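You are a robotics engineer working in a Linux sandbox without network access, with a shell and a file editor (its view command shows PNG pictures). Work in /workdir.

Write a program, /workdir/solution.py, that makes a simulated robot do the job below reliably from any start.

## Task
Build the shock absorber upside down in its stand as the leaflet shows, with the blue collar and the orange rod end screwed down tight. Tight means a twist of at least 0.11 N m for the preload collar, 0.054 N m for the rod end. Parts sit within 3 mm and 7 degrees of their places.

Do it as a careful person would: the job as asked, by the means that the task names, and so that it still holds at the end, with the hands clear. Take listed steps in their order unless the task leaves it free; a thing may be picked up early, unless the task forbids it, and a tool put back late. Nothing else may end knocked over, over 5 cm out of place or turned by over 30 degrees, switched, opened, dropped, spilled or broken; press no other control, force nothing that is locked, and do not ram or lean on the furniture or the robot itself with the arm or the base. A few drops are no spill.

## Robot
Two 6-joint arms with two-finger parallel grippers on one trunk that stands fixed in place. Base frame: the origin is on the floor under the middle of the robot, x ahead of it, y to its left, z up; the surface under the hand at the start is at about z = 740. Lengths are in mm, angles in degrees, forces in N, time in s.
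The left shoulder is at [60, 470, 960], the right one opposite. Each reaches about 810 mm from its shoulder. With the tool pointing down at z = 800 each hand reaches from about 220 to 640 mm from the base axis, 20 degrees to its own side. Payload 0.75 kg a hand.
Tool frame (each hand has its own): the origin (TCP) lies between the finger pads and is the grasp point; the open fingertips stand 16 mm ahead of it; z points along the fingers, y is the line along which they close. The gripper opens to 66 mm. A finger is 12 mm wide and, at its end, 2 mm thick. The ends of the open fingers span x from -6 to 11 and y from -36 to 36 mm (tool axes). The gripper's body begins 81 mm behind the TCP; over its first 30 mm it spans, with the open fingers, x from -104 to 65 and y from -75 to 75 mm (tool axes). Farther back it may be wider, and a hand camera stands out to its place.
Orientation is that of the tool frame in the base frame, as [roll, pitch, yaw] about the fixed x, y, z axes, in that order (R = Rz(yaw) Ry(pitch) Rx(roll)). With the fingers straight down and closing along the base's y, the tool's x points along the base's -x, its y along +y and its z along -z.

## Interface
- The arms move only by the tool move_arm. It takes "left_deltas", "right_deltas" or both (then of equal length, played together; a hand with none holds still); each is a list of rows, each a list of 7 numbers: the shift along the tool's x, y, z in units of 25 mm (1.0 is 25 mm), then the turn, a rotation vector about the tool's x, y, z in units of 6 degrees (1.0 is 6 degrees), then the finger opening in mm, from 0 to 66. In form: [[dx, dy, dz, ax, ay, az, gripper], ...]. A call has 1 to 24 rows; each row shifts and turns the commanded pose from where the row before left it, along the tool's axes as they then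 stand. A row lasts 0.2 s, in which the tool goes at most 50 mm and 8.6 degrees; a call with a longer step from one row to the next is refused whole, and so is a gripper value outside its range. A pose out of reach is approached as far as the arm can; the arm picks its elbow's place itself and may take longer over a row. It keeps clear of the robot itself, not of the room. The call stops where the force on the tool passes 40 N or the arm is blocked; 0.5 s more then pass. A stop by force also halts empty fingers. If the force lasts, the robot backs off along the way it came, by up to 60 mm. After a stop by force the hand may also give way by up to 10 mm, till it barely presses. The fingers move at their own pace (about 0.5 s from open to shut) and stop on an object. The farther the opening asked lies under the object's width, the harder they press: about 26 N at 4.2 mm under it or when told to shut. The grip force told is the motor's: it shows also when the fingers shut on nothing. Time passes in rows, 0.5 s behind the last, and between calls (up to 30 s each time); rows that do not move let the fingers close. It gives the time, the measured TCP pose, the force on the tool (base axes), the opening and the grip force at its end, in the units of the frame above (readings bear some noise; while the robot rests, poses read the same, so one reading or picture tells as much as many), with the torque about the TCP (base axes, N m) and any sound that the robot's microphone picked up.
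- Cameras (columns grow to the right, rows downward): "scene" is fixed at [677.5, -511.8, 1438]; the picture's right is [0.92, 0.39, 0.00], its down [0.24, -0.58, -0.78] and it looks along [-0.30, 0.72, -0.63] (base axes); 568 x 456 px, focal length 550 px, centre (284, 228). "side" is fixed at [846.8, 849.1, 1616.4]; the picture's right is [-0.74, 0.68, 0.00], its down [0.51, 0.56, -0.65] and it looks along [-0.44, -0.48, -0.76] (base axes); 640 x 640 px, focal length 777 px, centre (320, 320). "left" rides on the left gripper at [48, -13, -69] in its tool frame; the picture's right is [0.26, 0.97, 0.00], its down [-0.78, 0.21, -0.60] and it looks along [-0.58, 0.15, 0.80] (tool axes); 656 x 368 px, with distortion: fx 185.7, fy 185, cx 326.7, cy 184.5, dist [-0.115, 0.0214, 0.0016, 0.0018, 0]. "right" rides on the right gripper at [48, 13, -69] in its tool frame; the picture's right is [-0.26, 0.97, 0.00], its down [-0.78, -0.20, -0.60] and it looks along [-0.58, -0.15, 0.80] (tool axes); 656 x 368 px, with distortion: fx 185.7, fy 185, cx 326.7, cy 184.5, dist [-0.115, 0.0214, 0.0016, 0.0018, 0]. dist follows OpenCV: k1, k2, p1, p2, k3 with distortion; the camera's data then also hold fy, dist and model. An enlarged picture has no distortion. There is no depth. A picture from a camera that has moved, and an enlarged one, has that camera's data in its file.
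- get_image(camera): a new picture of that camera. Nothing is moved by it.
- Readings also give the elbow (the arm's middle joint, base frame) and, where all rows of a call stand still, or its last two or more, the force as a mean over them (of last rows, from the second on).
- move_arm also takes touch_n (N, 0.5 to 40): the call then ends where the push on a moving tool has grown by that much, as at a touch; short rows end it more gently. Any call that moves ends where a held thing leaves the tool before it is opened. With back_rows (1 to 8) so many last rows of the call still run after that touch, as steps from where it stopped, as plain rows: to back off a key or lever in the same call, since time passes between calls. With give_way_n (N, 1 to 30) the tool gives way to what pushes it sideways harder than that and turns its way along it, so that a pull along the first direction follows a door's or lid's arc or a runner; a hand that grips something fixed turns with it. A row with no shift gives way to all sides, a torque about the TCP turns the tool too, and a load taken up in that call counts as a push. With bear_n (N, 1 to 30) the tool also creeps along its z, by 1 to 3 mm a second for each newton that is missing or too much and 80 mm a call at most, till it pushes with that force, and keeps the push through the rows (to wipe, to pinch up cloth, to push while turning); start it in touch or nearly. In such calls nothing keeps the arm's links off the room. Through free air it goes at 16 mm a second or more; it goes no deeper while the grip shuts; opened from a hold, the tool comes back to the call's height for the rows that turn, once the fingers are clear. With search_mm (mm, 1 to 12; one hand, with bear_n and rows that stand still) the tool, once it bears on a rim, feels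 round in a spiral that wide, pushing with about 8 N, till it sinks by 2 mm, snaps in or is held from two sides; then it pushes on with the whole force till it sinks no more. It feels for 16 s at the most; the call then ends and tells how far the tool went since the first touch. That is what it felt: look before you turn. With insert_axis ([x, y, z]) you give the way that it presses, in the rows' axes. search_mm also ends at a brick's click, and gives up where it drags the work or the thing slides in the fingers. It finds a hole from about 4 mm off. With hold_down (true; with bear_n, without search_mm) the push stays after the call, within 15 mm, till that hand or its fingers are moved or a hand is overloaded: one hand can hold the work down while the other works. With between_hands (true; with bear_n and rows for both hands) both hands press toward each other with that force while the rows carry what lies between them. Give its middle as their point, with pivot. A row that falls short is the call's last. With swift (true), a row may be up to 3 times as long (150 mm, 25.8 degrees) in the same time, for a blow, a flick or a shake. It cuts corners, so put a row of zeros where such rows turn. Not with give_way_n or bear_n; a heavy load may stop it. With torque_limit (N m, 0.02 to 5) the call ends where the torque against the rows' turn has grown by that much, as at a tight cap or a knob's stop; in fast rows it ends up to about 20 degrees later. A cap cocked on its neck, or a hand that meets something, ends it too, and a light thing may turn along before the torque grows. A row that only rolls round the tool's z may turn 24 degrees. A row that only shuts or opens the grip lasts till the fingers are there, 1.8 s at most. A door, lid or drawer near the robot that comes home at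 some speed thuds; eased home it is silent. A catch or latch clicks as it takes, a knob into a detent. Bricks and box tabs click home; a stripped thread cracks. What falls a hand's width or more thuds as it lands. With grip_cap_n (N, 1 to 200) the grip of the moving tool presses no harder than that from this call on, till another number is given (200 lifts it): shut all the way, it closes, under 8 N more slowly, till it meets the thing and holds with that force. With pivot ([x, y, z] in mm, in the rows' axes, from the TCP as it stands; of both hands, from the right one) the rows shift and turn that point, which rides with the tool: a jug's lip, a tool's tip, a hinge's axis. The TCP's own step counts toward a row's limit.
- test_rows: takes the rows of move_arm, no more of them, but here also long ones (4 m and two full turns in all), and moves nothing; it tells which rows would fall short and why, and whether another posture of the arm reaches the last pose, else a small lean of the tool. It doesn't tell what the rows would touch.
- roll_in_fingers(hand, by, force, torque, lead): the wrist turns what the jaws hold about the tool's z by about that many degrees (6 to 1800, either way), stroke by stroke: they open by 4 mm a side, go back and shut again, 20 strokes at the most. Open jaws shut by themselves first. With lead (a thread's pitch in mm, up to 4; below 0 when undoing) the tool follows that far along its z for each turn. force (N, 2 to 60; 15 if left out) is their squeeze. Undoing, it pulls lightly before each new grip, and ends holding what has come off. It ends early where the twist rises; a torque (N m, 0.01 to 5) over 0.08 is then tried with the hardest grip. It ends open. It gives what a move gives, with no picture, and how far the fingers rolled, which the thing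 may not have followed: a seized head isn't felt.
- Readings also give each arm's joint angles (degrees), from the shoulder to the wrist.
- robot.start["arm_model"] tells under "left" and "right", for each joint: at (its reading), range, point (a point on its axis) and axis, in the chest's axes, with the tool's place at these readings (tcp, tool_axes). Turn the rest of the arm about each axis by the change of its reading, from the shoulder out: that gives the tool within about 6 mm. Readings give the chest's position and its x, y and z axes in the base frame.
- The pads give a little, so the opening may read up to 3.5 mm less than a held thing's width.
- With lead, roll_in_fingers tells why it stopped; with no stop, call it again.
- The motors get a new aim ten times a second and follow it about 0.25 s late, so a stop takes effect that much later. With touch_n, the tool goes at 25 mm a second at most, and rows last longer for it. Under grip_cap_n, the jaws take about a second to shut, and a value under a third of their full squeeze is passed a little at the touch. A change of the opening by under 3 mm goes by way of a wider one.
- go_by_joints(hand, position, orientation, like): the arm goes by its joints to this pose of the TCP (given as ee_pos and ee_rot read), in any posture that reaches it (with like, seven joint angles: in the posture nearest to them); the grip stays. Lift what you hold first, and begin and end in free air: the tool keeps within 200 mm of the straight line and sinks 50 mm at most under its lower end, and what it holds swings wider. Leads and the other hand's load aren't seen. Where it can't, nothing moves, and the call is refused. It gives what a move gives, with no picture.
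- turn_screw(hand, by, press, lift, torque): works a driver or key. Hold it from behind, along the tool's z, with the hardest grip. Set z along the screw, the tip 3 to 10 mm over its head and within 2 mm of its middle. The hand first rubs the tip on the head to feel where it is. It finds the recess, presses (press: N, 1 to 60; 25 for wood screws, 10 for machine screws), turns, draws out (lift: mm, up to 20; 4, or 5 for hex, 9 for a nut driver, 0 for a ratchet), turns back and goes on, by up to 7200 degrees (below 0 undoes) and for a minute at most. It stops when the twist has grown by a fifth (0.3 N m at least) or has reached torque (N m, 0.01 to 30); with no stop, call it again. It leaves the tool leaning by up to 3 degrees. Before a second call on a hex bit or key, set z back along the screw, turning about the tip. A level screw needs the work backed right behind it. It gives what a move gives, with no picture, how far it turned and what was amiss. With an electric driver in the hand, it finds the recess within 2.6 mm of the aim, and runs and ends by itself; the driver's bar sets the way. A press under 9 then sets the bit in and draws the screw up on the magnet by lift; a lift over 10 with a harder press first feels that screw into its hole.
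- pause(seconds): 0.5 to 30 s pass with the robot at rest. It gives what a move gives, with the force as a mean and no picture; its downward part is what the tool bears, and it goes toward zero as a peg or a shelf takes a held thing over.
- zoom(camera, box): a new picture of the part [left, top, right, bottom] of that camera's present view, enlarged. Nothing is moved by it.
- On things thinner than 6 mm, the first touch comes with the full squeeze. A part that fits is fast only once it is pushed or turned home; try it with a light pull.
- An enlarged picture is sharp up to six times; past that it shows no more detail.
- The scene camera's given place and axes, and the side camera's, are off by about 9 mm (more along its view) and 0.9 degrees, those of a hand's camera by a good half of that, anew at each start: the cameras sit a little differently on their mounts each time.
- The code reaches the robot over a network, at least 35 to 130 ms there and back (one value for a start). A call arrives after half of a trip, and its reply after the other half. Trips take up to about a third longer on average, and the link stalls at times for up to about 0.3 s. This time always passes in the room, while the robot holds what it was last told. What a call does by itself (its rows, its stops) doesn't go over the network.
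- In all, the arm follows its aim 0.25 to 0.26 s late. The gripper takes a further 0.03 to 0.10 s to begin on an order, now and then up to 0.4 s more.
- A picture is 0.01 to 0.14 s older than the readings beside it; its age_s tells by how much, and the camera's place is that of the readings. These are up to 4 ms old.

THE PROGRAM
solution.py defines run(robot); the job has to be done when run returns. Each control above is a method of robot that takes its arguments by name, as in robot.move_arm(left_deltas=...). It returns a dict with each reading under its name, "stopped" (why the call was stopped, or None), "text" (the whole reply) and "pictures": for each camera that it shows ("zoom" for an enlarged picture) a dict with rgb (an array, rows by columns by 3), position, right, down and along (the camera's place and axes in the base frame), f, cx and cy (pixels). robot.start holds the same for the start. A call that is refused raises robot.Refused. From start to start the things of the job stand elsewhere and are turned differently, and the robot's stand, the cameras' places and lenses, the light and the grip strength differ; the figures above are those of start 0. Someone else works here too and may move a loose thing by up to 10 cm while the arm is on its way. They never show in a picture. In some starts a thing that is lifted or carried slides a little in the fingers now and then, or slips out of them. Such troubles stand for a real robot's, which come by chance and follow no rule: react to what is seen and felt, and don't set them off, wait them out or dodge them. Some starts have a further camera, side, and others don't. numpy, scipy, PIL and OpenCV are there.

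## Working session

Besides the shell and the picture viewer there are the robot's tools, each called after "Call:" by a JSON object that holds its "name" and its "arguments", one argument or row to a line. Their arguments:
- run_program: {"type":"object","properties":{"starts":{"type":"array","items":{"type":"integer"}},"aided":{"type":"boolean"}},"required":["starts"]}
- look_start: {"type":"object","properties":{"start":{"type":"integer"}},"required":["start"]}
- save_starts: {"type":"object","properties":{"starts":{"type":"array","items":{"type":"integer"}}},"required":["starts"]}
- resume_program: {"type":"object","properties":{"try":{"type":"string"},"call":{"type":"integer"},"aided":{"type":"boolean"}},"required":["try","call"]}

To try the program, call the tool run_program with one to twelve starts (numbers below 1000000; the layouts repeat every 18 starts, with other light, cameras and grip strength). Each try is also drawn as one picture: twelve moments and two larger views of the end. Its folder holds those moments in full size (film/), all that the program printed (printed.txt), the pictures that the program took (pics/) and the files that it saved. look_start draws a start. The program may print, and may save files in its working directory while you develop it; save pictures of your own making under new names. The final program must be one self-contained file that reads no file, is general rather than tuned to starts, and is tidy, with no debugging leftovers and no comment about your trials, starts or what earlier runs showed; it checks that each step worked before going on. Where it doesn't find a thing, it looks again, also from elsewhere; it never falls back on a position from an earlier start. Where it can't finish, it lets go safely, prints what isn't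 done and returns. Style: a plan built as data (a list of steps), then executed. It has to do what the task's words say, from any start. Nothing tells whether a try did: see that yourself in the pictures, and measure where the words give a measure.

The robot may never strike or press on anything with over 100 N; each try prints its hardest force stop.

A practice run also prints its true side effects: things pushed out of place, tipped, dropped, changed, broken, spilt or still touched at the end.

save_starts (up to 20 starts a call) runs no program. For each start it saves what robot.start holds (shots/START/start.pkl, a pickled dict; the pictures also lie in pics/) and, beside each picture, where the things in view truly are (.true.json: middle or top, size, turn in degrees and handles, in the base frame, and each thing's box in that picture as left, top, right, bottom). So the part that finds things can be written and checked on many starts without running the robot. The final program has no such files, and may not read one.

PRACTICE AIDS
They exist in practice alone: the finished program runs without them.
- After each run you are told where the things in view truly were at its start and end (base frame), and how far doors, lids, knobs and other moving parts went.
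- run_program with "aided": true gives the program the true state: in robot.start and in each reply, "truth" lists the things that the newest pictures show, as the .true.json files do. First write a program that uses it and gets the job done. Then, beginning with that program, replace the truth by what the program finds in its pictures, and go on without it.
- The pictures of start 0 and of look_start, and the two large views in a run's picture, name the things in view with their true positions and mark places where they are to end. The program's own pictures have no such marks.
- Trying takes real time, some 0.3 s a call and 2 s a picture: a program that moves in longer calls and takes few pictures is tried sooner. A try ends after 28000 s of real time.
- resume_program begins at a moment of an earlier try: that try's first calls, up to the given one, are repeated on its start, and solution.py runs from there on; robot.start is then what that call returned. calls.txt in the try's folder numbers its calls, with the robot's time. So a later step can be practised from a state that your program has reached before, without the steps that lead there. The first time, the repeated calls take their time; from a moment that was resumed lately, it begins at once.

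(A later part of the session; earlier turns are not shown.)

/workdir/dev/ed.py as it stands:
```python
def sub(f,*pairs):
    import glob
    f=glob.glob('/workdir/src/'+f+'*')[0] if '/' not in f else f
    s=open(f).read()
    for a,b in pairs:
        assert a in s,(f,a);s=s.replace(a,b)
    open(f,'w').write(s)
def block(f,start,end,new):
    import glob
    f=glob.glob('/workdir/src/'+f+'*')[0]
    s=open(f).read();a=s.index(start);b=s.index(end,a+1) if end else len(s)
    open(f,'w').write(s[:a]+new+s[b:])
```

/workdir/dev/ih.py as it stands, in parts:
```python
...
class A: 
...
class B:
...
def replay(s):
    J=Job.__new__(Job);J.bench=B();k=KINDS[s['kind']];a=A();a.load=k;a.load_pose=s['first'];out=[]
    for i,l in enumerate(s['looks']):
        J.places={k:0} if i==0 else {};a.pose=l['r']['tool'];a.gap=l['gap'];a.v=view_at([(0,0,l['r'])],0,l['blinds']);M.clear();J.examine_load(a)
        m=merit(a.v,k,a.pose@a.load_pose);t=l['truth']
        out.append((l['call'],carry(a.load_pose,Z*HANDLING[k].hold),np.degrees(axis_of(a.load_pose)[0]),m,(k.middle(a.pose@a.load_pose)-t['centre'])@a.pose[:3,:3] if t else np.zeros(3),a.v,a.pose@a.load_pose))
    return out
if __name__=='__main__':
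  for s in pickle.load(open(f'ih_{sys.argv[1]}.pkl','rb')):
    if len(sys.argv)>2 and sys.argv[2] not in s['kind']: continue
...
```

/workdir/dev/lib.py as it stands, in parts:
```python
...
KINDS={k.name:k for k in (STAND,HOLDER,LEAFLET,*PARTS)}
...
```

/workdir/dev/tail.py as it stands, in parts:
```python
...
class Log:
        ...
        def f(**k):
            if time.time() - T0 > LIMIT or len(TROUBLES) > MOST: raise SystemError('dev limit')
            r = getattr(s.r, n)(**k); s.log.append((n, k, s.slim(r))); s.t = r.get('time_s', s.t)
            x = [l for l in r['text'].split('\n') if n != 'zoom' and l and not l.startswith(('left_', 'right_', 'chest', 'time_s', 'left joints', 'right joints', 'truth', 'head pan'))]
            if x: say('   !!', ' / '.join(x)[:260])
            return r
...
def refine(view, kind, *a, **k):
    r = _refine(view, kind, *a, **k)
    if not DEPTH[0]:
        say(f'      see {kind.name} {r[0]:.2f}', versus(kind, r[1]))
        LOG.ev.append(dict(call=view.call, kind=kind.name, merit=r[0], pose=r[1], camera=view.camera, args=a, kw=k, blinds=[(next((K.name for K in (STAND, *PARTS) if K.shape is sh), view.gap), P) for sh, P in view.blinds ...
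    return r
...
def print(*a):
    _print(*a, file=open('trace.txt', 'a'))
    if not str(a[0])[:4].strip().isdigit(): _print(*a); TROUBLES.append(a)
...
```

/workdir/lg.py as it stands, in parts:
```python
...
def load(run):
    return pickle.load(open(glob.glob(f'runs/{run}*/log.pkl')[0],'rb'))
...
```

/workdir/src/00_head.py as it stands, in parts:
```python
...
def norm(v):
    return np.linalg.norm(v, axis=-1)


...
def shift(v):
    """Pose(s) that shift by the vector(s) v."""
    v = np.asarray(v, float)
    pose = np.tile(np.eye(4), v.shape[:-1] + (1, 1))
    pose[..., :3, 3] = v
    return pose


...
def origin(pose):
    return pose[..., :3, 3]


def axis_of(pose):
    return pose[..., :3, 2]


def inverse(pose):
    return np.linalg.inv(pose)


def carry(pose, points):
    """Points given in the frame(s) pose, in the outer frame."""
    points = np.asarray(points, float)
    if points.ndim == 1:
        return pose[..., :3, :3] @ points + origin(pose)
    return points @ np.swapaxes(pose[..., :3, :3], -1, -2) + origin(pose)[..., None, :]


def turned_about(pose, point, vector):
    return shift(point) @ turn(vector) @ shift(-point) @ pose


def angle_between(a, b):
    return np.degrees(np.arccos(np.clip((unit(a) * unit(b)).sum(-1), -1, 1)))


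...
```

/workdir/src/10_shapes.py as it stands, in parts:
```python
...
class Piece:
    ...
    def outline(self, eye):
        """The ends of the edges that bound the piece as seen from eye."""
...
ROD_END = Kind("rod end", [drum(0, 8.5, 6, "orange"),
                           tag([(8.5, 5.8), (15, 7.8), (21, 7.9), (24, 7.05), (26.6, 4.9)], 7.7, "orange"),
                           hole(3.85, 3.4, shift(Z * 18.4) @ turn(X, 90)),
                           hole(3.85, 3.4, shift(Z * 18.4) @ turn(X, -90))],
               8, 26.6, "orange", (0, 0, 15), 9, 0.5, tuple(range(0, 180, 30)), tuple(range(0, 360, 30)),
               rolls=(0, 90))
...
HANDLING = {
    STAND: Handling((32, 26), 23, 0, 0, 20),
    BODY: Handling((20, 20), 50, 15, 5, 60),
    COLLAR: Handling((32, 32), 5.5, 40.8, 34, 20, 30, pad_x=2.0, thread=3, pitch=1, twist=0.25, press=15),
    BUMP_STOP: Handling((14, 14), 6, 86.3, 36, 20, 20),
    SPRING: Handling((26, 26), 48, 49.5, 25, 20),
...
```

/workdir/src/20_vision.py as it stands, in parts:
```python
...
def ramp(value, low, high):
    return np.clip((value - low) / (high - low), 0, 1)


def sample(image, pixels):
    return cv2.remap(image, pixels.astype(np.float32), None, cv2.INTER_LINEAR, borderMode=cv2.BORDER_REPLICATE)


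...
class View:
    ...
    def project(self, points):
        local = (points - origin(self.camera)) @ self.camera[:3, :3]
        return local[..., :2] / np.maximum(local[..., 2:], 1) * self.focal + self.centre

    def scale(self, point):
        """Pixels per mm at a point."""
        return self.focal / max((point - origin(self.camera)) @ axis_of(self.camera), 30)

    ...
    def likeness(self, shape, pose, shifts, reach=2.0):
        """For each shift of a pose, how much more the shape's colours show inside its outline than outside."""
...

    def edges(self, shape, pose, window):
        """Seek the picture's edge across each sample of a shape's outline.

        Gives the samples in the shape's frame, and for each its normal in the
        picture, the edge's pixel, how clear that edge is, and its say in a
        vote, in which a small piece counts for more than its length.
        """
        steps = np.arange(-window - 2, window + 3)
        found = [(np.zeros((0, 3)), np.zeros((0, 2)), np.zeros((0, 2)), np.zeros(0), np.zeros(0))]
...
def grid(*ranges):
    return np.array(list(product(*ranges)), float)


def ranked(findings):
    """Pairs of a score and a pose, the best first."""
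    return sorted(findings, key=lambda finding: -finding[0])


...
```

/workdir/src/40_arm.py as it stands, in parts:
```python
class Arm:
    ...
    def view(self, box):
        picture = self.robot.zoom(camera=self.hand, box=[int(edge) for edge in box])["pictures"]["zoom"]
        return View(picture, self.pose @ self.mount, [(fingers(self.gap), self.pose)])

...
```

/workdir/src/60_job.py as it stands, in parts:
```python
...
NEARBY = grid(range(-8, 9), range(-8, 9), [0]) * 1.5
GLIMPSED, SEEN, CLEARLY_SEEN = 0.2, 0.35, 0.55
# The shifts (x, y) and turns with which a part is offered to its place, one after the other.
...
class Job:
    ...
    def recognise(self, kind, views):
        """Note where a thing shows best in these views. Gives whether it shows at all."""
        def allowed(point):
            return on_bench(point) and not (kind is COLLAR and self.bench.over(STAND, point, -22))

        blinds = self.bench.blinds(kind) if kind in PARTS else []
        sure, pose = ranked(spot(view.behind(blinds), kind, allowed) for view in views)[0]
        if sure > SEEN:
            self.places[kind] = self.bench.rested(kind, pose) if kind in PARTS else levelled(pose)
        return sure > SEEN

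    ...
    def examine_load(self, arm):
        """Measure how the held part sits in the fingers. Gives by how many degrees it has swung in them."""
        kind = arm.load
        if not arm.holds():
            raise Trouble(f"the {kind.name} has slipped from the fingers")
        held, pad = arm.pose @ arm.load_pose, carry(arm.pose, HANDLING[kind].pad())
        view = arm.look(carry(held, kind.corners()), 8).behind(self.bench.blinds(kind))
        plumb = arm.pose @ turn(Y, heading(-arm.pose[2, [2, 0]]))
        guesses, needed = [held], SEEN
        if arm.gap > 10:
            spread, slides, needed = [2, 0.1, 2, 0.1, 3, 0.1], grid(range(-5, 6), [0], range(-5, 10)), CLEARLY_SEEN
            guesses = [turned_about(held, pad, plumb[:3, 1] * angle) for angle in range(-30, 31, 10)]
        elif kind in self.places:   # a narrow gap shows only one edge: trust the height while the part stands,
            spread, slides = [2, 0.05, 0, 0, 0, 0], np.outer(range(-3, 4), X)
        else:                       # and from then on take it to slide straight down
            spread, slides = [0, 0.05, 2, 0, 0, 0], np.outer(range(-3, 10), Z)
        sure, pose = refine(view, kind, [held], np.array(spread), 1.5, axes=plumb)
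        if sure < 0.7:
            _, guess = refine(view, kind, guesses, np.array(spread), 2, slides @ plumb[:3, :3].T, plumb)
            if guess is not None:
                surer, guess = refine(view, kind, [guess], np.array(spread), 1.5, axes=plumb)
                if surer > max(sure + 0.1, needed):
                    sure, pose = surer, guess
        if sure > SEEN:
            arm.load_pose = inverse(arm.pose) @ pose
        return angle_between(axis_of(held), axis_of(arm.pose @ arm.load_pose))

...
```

View /workdir/v/a.jpg

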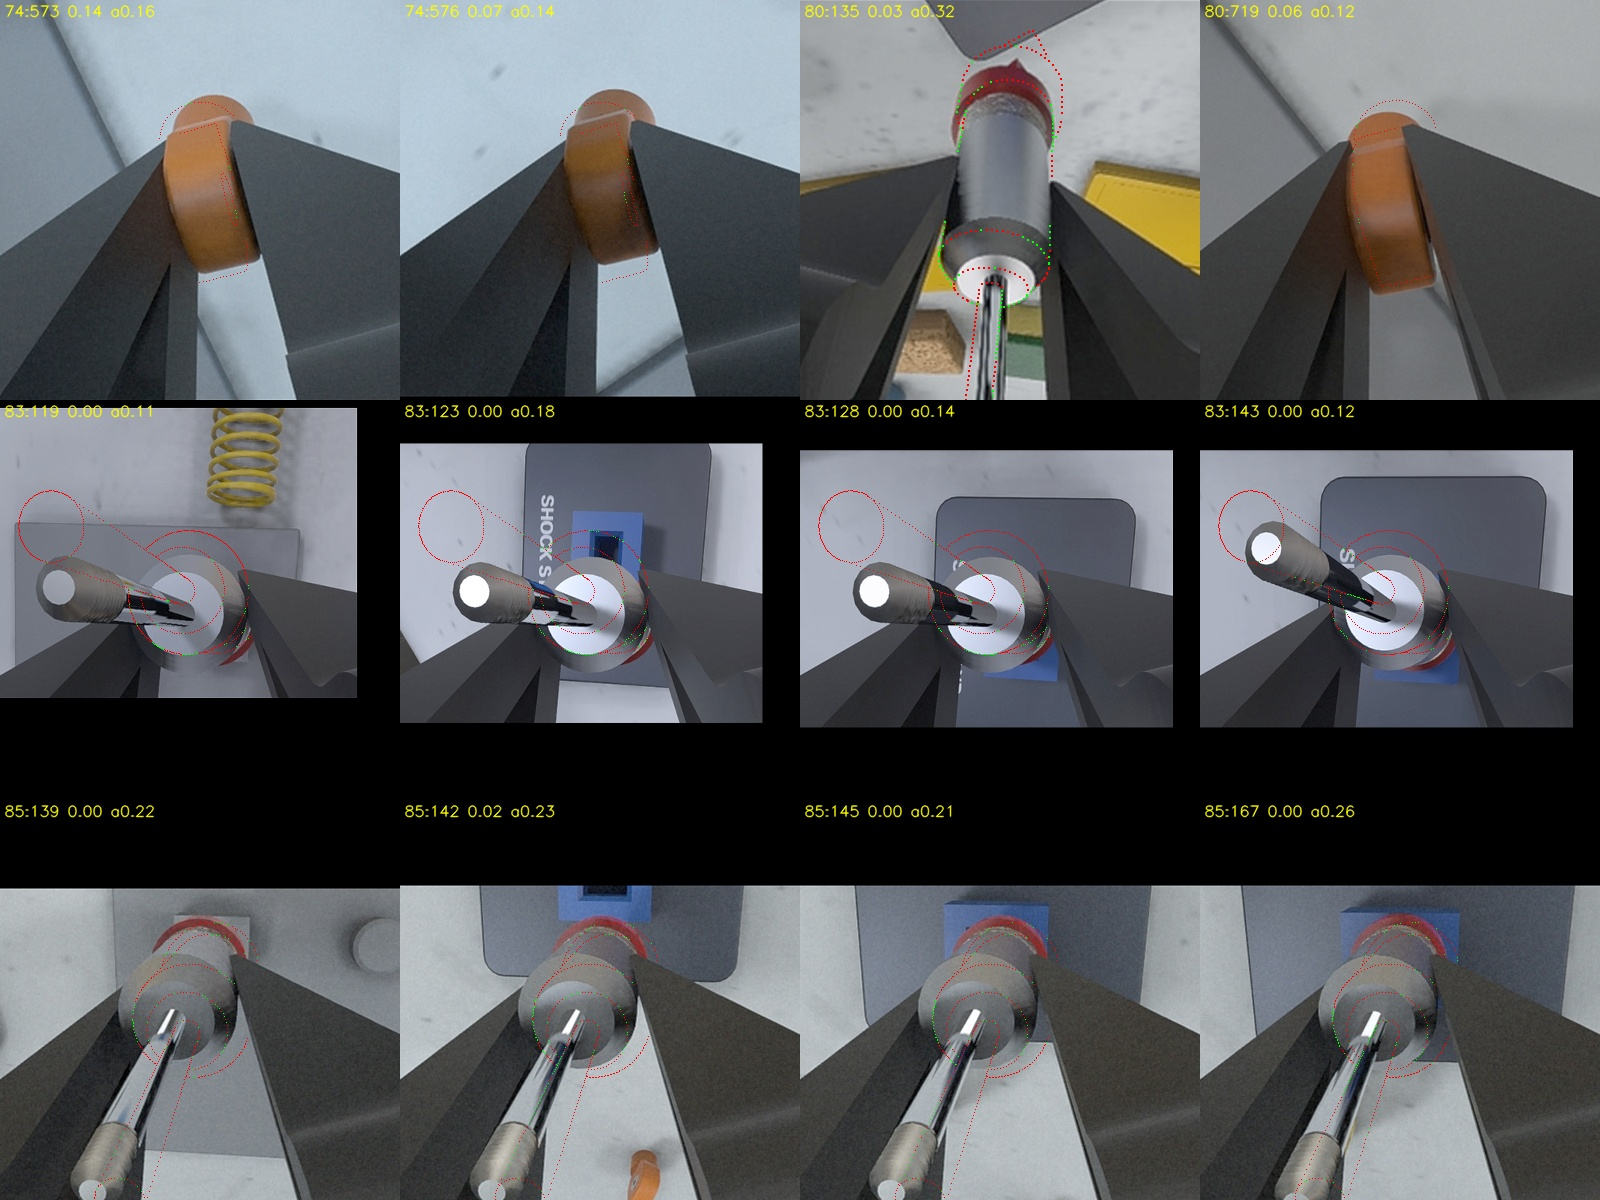

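```bash
cd /workdir/dev; export OMP_NUM_THREADS=1 OPENBLAS_NUM_THREADS=1; cat > ihp.py <<'E'
# perturbation test of examine_load: python ihp.py BATCH kind N
from ih import *
rng=np.random.default_rng(1);ok=tot=bad=0;t0=time.time()
for s in pickle.load(open(f'ih_{sys.argv[1]}.pkl','rb')):
    if sys.argv[2] not in s['kind'] or len(s['looks'])<3: continue
    k=KINDS[s['kind']];s['first']=shift(-Y*carry(s['first'],Z*HANDLING[k].hold)[1])@s['first'];s['looks']=s['looks'][:3];o=replay(s)
    ref=inverse(s['looks'][2]['r']['tool'])@o[2][6];res=[]
    if o[2][3]>.6:
      for n in range(int(sys.argv[3])):
        i=1+n%2;T=s['looks'][i]['r']['tool'];ref=inverse(T)@o[i][6];hp=carry(ref,Z*HANDLING[k].hold)
        P=shift(X*rng.uniform(-3,3)+T[2,:3]*rng.uniform(-2,7))@turned_about(ref,hp,Y*rng.uniform(-7,7))
        r=replay(dict(s,first=P,looks=s['looks'][i:i+1]))[0];e=origin(inverse(o[i][6])@r[6]);good=norm(e[:2])<1 and abs(e[2])<2;tot+=1;ok+=good
        wrong=not good and r[3]>.35;bad+=wrong;res.append('ok' if good else f'{"WRONG" if wrong else "lost"}{e}{r[3]:.2f}')
    print(s['run'],f'lean {o[2][2]:.0f}',[round(float(x[3]),2) for x in o],*res,flush=True)
print(ok,'of',tot,'wrong',bad,'t',time.time()-t0)
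E
python ihp.py 025 body 6 > /tmp/a.txt & python ihp.py 027 body 6 > /tmp/b.txt; wait; cat /tmp/a.txt /tmp/b.txt | cut -c1-200
```

```text
025_start72 lean -0 [0.76, 0.81, 0.81] lost[ 4.3 -0.1  6.7]0.00 ok ok ok WRONG[ 1.4  0.2 -3.4]0.58 ok
025_start73 lean -28 [0.83, 0.76, 0.81] ok ok ok ok ok ok
025_start74 lean -20 [0.82, 0.83, 0.85] ok ok ok ok ok ok
025_start75 lean -19 [0.84, 0.81, 0.78] WRONG[-0.   0.3 -2. ]0.57 ok WRONG[-0.   0.3 -2. ]0.57 ok WRONG[ 0.   0.4 -2. ]0.58 ok
025_start76 lean -28 [0.74, 0.75, 0.82] ok ok ok ok ok ok
025_start77 lean -29 [0.81, 0.79, 0.8] ok ok ok ok ok ok
025_start80 lean -19 [0.82, 0.82, 0.86] WRONG[ 2.1  2.6 -5.8]0.58 ok ok WRONG[ 1.4  1.7 -3.6]0.66 ok ok
025_start81 lean -29 [0.76, 0.74, 0.78] ok ok ok ok ok ok
025_start83 lean 29 [0.74, 0.84, 0.86] lost[2.4 0.7 5.1]0.03 lost[2.8 0.7 3.7]0.03 lost[0.1 0.  3.1]0.00 lost[-4.5 -1.2  0.2]0.00 WRONG[ 1.2 -0.  -0.1]0.57 lost[-7.3 -1.9  2.9]0.00
025_start85 lean 20 [0.4, 0.82, 0.84] ok lost[-1.1  4.1  1.5]0.05 lost[-0.4  1.5  6.4]0.22 ok lost[ 1.7 -6.3  2.6]0.00 WRONG[ 0.6 -0.   6.6]0.36
025_start86 lean 10 [0.84, 0.85, 0.87] ok WRONG[-0.1  1.6 -1.2]0.42 lost[-0.  -7.2  1.1]0.02 ok lost[0.  6.6 5. ]0.00 ok
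025_start89 lean -10 [0.79, 0.85, 0.85] ok ok ok lost[ 4.3 -0.   5.4]0.00 ok ok
51 of 72 wrong 9 t 53.84722852706909
027_start104 lean 10 [0.8, 0.84, 0.88] lost[-4.3  0.   6.8]0.00 ok ok ok ok ok
027_start73 lean -29 [0.78, 0.83, 0.8] ok ok ok ok ok ok
027_start78 lean -5 [0.81, 0.77, 0.88] WRONG[ 0.1  1.6 -3.1]0.58 WRONG[-0.8 -3.4  4.3]0.37 ok ok ok ok
027_start79 lean -10 [0.79, 0.83, 0.85] ok WRONG[ 1.8  0.7 -3.4]0.66 ok WRONG[ 1.5  0.6 -2.6]0.68 ok ok
027_start81 lean -24 [0.75, 0.77, 0.8] ok ok ok ok ok ok
027_start82 lean -0 [0.83, 0.77, 0.87] ok ok ok ok lost[-6.   0.   3.8]0.08 ok
027_start84 lean -14 [0.82, 0.83, 0.82] WRONG[ 0.9  2.6 -4.8]0.63 ok ok WRONG[ 0.7  2.2 -4.4]0.63 WRONG[-0.   0.5 -2.8]0.57 WRONG[-0.5 -0.9  1.5]0.54
027_start85 lean -24 [0.79, 0.82, 0.81] ok ok ok ok ok ok
027_start87 lean 28 [0.86, 0.81, 0.9] lost[ 0.7 -2.3  5.1]0.03 lost[ 0.8 -2.8  3.7]0.04 lost[ 0.  -0.1  3.1]0.02 WRONG[-0.5  0.9 -0.1]0.41 lost[ 1.3 -4.7  0.7]0.00 lost[-2.   7.3  2.9]0.00
027_start88 lean -15 [0.83, 0.83, 0.87] ok ok ok WRONG[ 1.8  1.5 -4.1]0.66 WRONG[1.5 1.  0. ]0.67 ok
027_start89 lean -10 [0.83, 0.81, 0.86] WRONG[ 1.5 -0.1  1.5]0.44 WRONG[ 2.3  0.2 -2.5]0.47 ok ok WRONG[ 0.   0.4 -2.2]0.59 ok
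45 of 66 wrong 14 t 50.88498044013977
```

```bash
cd /workdir/dev; export OMP_NUM_THREADS=1 OPENBLAS_NUM_THREADS=1; for k in collar bump spring seat; do (python ihp.py 027 "$( [ $k = spring ] && echo coil || echo $k)" 4 | tail -1 | sed "s/^/$k /") & [ $k = bump ] && wait; done; wait
python - <<'E'
from ed import *
sub('20',("""    def edges(self, shape, pose, window):""",'''    def boldness(self, shape, pose, shifts):
        """For each shift of a pose, the share of the shape's outline across which the picture changes."""
        _, points, _, normals = zip(*self.outline(shape, pose, 6.0), (None, np.zeros((1, 3)), None, np.zeros((1, 2))))
        pixels = self.project(carry(pose, np.vstack(points)) + shifts[:, None])
        across = np.vstack(normals) * 0.5 * self.scale(origin(pose))
        steps = [norm(sample(self.tones, pixels + step) - sample(self.tones, pixels - step))
                 for step in (across, across[:, ::-1] * [1, -1])]
        return ramp(steps[0] - steps[1], 0, 0.2).mean(1)

    def edges(self, shape, pose, window):'''))
block('60',"        guesses, needed = [held], SEEN","        if sure > SEEN:\n            arm.load_pose",'''        swings, needed = [0], SEEN
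        if arm.gap > 10:
            spread, slides = [2, 0.1, 2, 0.1, 3, 0.1], 0.7 * grid(range(-7, 8), [0], range(-7, 15))
            swings, needed = np.linspace(-30, 30, 2 * int(max(kind.height, 40) / 5) + 1), CLEARLY_SEEN
        elif kind in self.places:   # a narrow gap shows only one edge: trust the height while the part stands,
            spread, slides = [2, 0.05, 0, 0, 0, 0], 0.5 * np.outer(range(-6, 7), X)
        else:                       # and from then on take it to slide straight down
            spread, slides = [0, 0.05, 2, 0, 0, 0], 0.7 * np.outer(range(-4, 15), Z)
        sure, pose = refine(view, kind, [held], np.array(spread), 1.5, axes=plumb)
        if sure < 0.75:
            slides, tried = slides @ plumb[:3, :3].T, []
            for guess in turned_about(held, pad, np.outer(swings, plumb[:3, 1])):
                scores = view.boldness(kind.shape, guess, slides) + W * view.likeness(kind.shape, guess, slides)
                tried.append((scores.max(), shift(slides[scores.argmax()]) @ guess))
            surer, guess = refine(view, kind, [each for _, each in ranked(tried)[:5]], np.array(spread), 1, axes=plumb)
            if surer > max(sure + 0.07, needed):
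                sure, pose = surer, guess
''')
sub('60',("GLIMPSED, SEEN,","W = float(__import__('os').environ.get('W', .3))\nGLIMPSED, SEEN,"))
E
python ihp.py 025 body 6 > /tmp/a.txt & python ihp.py 027 body 6 > /tmp/b.txt; wait; cat /tmp/a.txt /tmp/b.txt | grep -v "ok ok ok ok ok ok" | cut -c1-200
for k in collar bump spring seat; do (python ihp.py 027 "$( [ $k = spring ] && echo coil || echo $k)" 4 | tail -1 | sed "s/^/$k /") & [ $k = bump ] && wait; done; wait
```

```text
bump 43 of 44 wrong 1 t 18.54078960418701
collar 47 of 48 wrong 0 t 23.495391130447388
seat 49 of 52 wrong 3 t 34.90370535850525
spring 37 of 52 wrong 11 t 42.63065958023071
72 of 72 wrong 0 t 70.6701009273529
66 of 66 wrong 0 t 65.9819610118866
bump 44 of 44 wrong 0 t 17.794528245925903
collar 47 of 48 wrong 0 t 29.767557382583618
seat 50 of 52 wrong 2 t 49.12965369224548
spring 51 of 52 wrong 0 t 54.91311526298523
```

```bash
cd /workdir/dev; export OMP_NUM_THREADS=1 OPENBLAS_NUM_THREADS=1; (for k in body collar bump; do W=0 python ihp.py 027 $k 4 | tail -1 | sed "s/^/$k /"; done) & (for k in coil seat; do W=0 python ihp.py 027 $k 4 | tail -1 | sed "s/^/$k /"; done); wait
cat > ihr.py <<'E'
from ih import *
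for b in sys.argv[1:]:
 for s in pickle.load(open(f'ih_{b}.pkl','rb')):
    if s['kind']!='rod end' or s['looks'][0]['gap']>10: continue
    k=ROD_END;s['first']=shift(-Y*carry(s['first'],Z*HANDLING[k].hold)[1])@s['first'];s['looks']=s['looks'][:5];o=replay(s);f=carry(s['first'],Z*16.5)
    print(s['run'][1:3],s['run'][9:],f'({f[0]:.1f},{f[2]:.1f},{np.degrees(axis_of(s["first"])[0]):.0f})',' '.join(f"({p[0]:.1f},{p[2]:.1f},{t:.1f}|{m:.2f}|t{angle_between(axis_of(P),Z):.0f}/{l['truth'] and l['truth']['tilt']})" for (c,p,t,m,e,v,P),l in zip(o,s['looks'])),flush=True)
E
python - <<'E'
from ed import *
sub('60',("[2, 0.05, 0, 0, 0, 0]","[2, 0.05, 0, 0, 1, 0]"),("[0, 0.05, 2, 0, 0, 0]","[0, 0.05, 2, 0, 1, 0]"))
E
python ihr.py 025 027
```

```text
body 44 of 44 wrong 0 t 51.67131519317627
coil 51 of 52 wrong 1 t 53.84773826599121
collar 47 of 48 wrong 0 t 32.99864387512207
bump 44 of 44 wrong 0 t 17.33367681503296
seat 50 of 52 wrong 2 t 52.316704750061035
25 72 (0.4,11.3,-10) (0.9,11.2,-9.3|0.54|t2/2) (1.2,12.2,-5.9|0.59|t2/3)
25 72 (-0.2,11.1,0) (0.9,11.1,-1.5|0.66|t2/1) (0.8,11.2,-2.3|0.68|t3/2) (0.8,11.3,-3.2|0.66|t4/1)
25 74 (1.5,10.7,-0) (2.5,10.7,1.8|0.68|t2/1) (2.5,12.6,1.5|0.67|t2/1)
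25 74 (0.8,9.9,-0) (0.9,9.9,0.2|0.72|t0/1) (0.9,9.9,0.4|0.75|t0/1) (0.9,10.0,0.3|0.68|t1/1) (0.9,10.1,0.2|0.74|t1/1)
25 75 (0.5,10.4,-0) (0.0,10.4,-2.5|0.66|t3/1) (0.0,10.3,-2.7|0.70|t1/3) (-0.0,10.3,-3.1|0.66|t1/3)
25 76 (-2.1,10.0,-10) (-2.1,10.0,-10.2|0.01|t0/0) (-2.1,10.0,-10.2|0.01|t0/1)
25 76 (-0.1,11.1,-0) (0.7,11.1,0.2|0.69|t0/1) (0.7,11.1,0.3|0.68|t1/2) (0.7,11.2,-0.2|0.69|t1/2) (0.6,11.2,-1.3|0.66|t1/1)
25 77 (0.7,9.3,-0) (0.4,9.3,0.1|0.73|t0/0) (0.4,9.1,-0.3|0.62|t1/1) (0.4,9.1,-0.5|0.60|t3/2)
25 80 (1.0,10.7,0) (-0.2,10.7,0.6|0.82|t1/1) (-0.3,10.6,0.1|0.77|t0/1)
25 80 (0.9,10.8,0) (1.9,10.8,-2.3|0.61|t3/0) (1.9,10.8,-2.5|0.61|t1/3) (1.9,11.1,-2.3|0.59|t2/0) (1.9,10.9,-2.8|0.64|t3/0)
25 81 (-1.2,10.2,-10) (-0.1,10.0,-9.6|0.86|t0/0) (-0.1,9.8,-9.8|0.85|t0/0)
25 81 (-0.9,9.5,-0) (0.1,9.5,-0.8|0.38|t1/2) (0.1,9.4,-0.9|0.75|t19/18) (0.0,10.1,0.8|0.67|t15/11) (0.6,9.1,5.0|0.69|t11/11) (0.6,9.1,5.1|0.66|t1/1)
25 81 (0.1,10.2,-0) (0.4,10.2,-1.2|0.63|t2/0) (0.4,10.2,-0.9|0.60|t3/4) (-0.1,11.4,-1.9|0.63|t26/24) (0.1,10.7,-1.5|0.67|t19/17)
25 81 (0.2,11.1,0) (0.5,11.1,-0.4|0.56|t2/0) (0.5,11.1,-0.4|0.75|t3/4) (0.5,11.2,-1.2|0.83|t2/4) (0.5,11.1,-0.5|0.73|t1/1) (0.5,11.2,-1.3|0.81|t2/0)
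25 83 (1.8,9.7,0) (0.2,9.7,0.1|0.71|t0/0) (0.2,9.5,-0.4|0.69|t0/0)
25 83 (0.8,11.0,-0) (0.7,11.0,-0.1|0.65|t1/1) (0.7,11.0,-0.1|0.70|t1/2) (0.7,11.1,-0.5|0.65|t3/4) (0.7,11.0,-0.1|0.69|t5/6)
25 83 (1.2,9.9,-0) (0.6,9.9,-0.3|0.66|t1/1) (0.6,9.9,-0.3|0.65|t2/1) (0.6,9.9,-0.5|0.65|t1/1)
25 85 (-0.1,10.4,-0) (0.7,10.4,-2.1|0.72|t2/1) (0.7,10.3,-2.0|0.76|t1/2)
25 85 (0.3,9.4,-0) (0.6,9.4,-0.9|0.81|t2/1) (0.6,9.4,-0.9|0.85|t1/1)
25 85 (1.4,10.1,-0) (0.7,10.1,-1.5|0.70|t3/1) (0.7,10.1,-1.5|0.77|t2/0)
25 85 (0.9,10.5,-1) (0.5,10.5,-2.2|0.68|t3/1) (0.5,10.5,-2.2|0.68|t3/1)
25 85 (0.5,9.8,0) (0.7,9.8,-0.9|0.68|t2/2) (0.7,9.8,-0.9|0.66|t2/1)
25 85 (0.5,9.9,0) (0.6,9.9,-1.1|0.64|t3/2) (0.6,9.9,-1.1|0.65|t3/2)
25 86 (-0.2,11.0,0) (-0.0,11.0,-2.2|0.57|t3/0) (-0.0,10.9,-2.3|0.61|t2/1) (-0.1,11.0,-2.7|0.60|t3/1)
27 104 (-0.0,12.9,-15) (0.3,12.9,-13.6|0.73|t2/0) (0.3,12.9,-13.3|0.69|t2/1) (0.3,13.0,-13.0|0.79|t8/10)
27 104 (0.6,11.3,10) (-1.7,10.8,10.5|0.66|t0/1) (-1.7,10.8,10.6|0.75|t0/1) (-1.7,10.6,10.4|0.58|t1/1)
27 73 (0.0,12.3,0) (1.2,12.4,0.5|0.72|t0/0) (1.2,12.3,0.5|0.71|t0/0) (1.2,12.2,0.3|0.65|t1/1)
27 73 (0.2,13.0,-0) (-0.0,13.0,-0.3|0.78|t1/0) (-0.0,13.0,-0.6|0.83|t1/0) (-0.0,13.0,-0.7|0.69|t1/0) (-0.0,13.1,-0.9|0.77|t1/0) (-0.0,12.8,-0.7|0.73|t1/1)
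27 78 (0.3,11.4,-20) (-0.4,11.7,-19.9|0.65|t1/0) (-0.3,11.8,-18.9|0.55|t2/1)
27 79 (0.2,10.9,0) (-0.5,10.9,-1.0|0.57|t1/0) (-0.5,10.9,-1.1|0.66|t2/1) (-0.5,10.8,-1.1|0.80|t2/1) (-0.5,10.9,-1.1|0.79|t1/1) (-0.5,10.9,-0.4|0.90|t1/1)
27 81 (-0.3,11.4,-10) (0.9,11.2,-9.4|0.83|t0/0) (0.9,11.1,-9.3|0.81|t1/0) (0.9,11.1,-9.4|0.81|t1/1)
27 81 (1.2,11.6,-0) (1.2,11.6,-0.0|0.23|t0/1) (1.3,10.9,0.5|0.44|t1/1) (1.3,10.9,0.7|0.82|t1/1) (1.2,11.0,-0.3|0.85|t1/1) (1.2,11.0,-0.2|0.86|t0/1)
27 84 (0.4,11.7,0) (1.0,11.7,-0.4|0.64|t0/0) (1.0,11.7,0.1|0.66|t1/1) (1.0,11.6,-0.1|0.76|t1/1) (1.0,11.7,-0.5|0.75|t1/1) (1.0,11.7,-0.7|0.81|t1/1)
27 87 (0.6,11.0,-0) (-0.5,11.1,1.6|0.49|t2/3) (-0.5,10.9,2.5|0.57|t2/3) (-0.4,10.7,3.9|0.49|t4/3) (-0.4,10.6,4.2|0.52|t4/3) (-0.4,10.6,4.4|0.56|t4/2)
27 88 (1.4,12.3,-0) (3.2,12.3,0.2|0.69|t0/0) (3.2,12.3,0.2|0.70|t0/1) (3.2,12.3,0.2|0.73|t1/0)
27 88 (1.0,12.3,-0) (1.1,12.3,-0.2|0.37|t0/0) (1.1,12.2,-0.2|0.50|t0/0) (1.1,12.3,0.2|0.73|t1/1) (1.1,12.2,-0.2|0.65|t1/1) (1.1,12.2,-0.5|0.76|t1/0)
```

```bash
cd /workdir/dev; export OMP_NUM_THREADS=1 OPENBLAS_NUM_THREADS=1; python - <<'E'
from ed import *
sub('60',("[2, 0.05, 0, 0, 1, 0]","[2, 0.05, 0, 0, 0, 0]"),("[0, 0.05, 2, 0, 1, 0]","[0, 0.05, 2, 0, 0, 0]"))
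E
cat > ihz.py <<'E'
# rod end: recover from x error at the first look / z slip later
from ih import *
rng=np.random.default_rng(1);R=[]
for b in sys.argv[1:]:
 for s in pickle.load(open(f'ih_{b}.pkl','rb')):
    if s['kind']!='rod end' or s['looks'][0]['gap']>10: continue
    k=ROD_END;s['first']=shift(-Y*carry(s['first'],Z*HANDLING[k].hold)[1])@s['first'];s['looks']=s['looks'][:4];o=replay(s)
    for n in range(2):
        r=replay(dict(s,first=shift(X*rng.uniform(-2,2))@s['first'],looks=s['looks'][:1]))[0];R.append((0,r[1][0]-o[0][1][0],r[3]))
    for i in range(1,len(o)):
        J=Job.__new__(Job);J.bench=B();J.places={};a=A();a.load=k;l=s['looks'][i];a.pose=l['r']['tool'];a.gap=l['gap'];a.v=o[i][5];a.load_pose=inverse(a.pose)@shift(Z*rng.uniform(1,7))@o[i][6];J.examine_load(a)
        R.append((1,origin(a.pose@a.load_pose-o[i][6])[2],o[i][3]));R.append((2,o[i][1][2]-o[0][1][2],o[i][3]))
R=np.array(R)
for m in range(3): r=R[R[:,0]==m];print(m,len(r),np.sort(r[abs(r[:,1])>.7,1]),'merit p10',np.percentile(r[:,2],10))
E
W=0 python ihz.py 025 027 > /tmp/a.txt & W=.3 python ihz.py 025 027 > /tmp/b.txt; wait; cat /tmp/a.txt /tmp/b.txt
```

```text
0 72 [-1.  -0.8  1.4  5.2] merit p10 0.4028159284224453
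1 72 [2.7 3.9 4.1 5.4] merit p10 0.47726403913965076
2 72 [-1.  -0.9 -0.7  2.1] merit p10 0.47726403913965076
0 72 [-1.  -0.8  1.4  5.2] merit p10 0.4028159284224453
1 72 [1.2 2.7 3.9 4.1 5.4] merit p10 0.47726403913965076
2 72 [-1.  -0.9 -0.7  2.1] merit p10 0.47726403913965076
```

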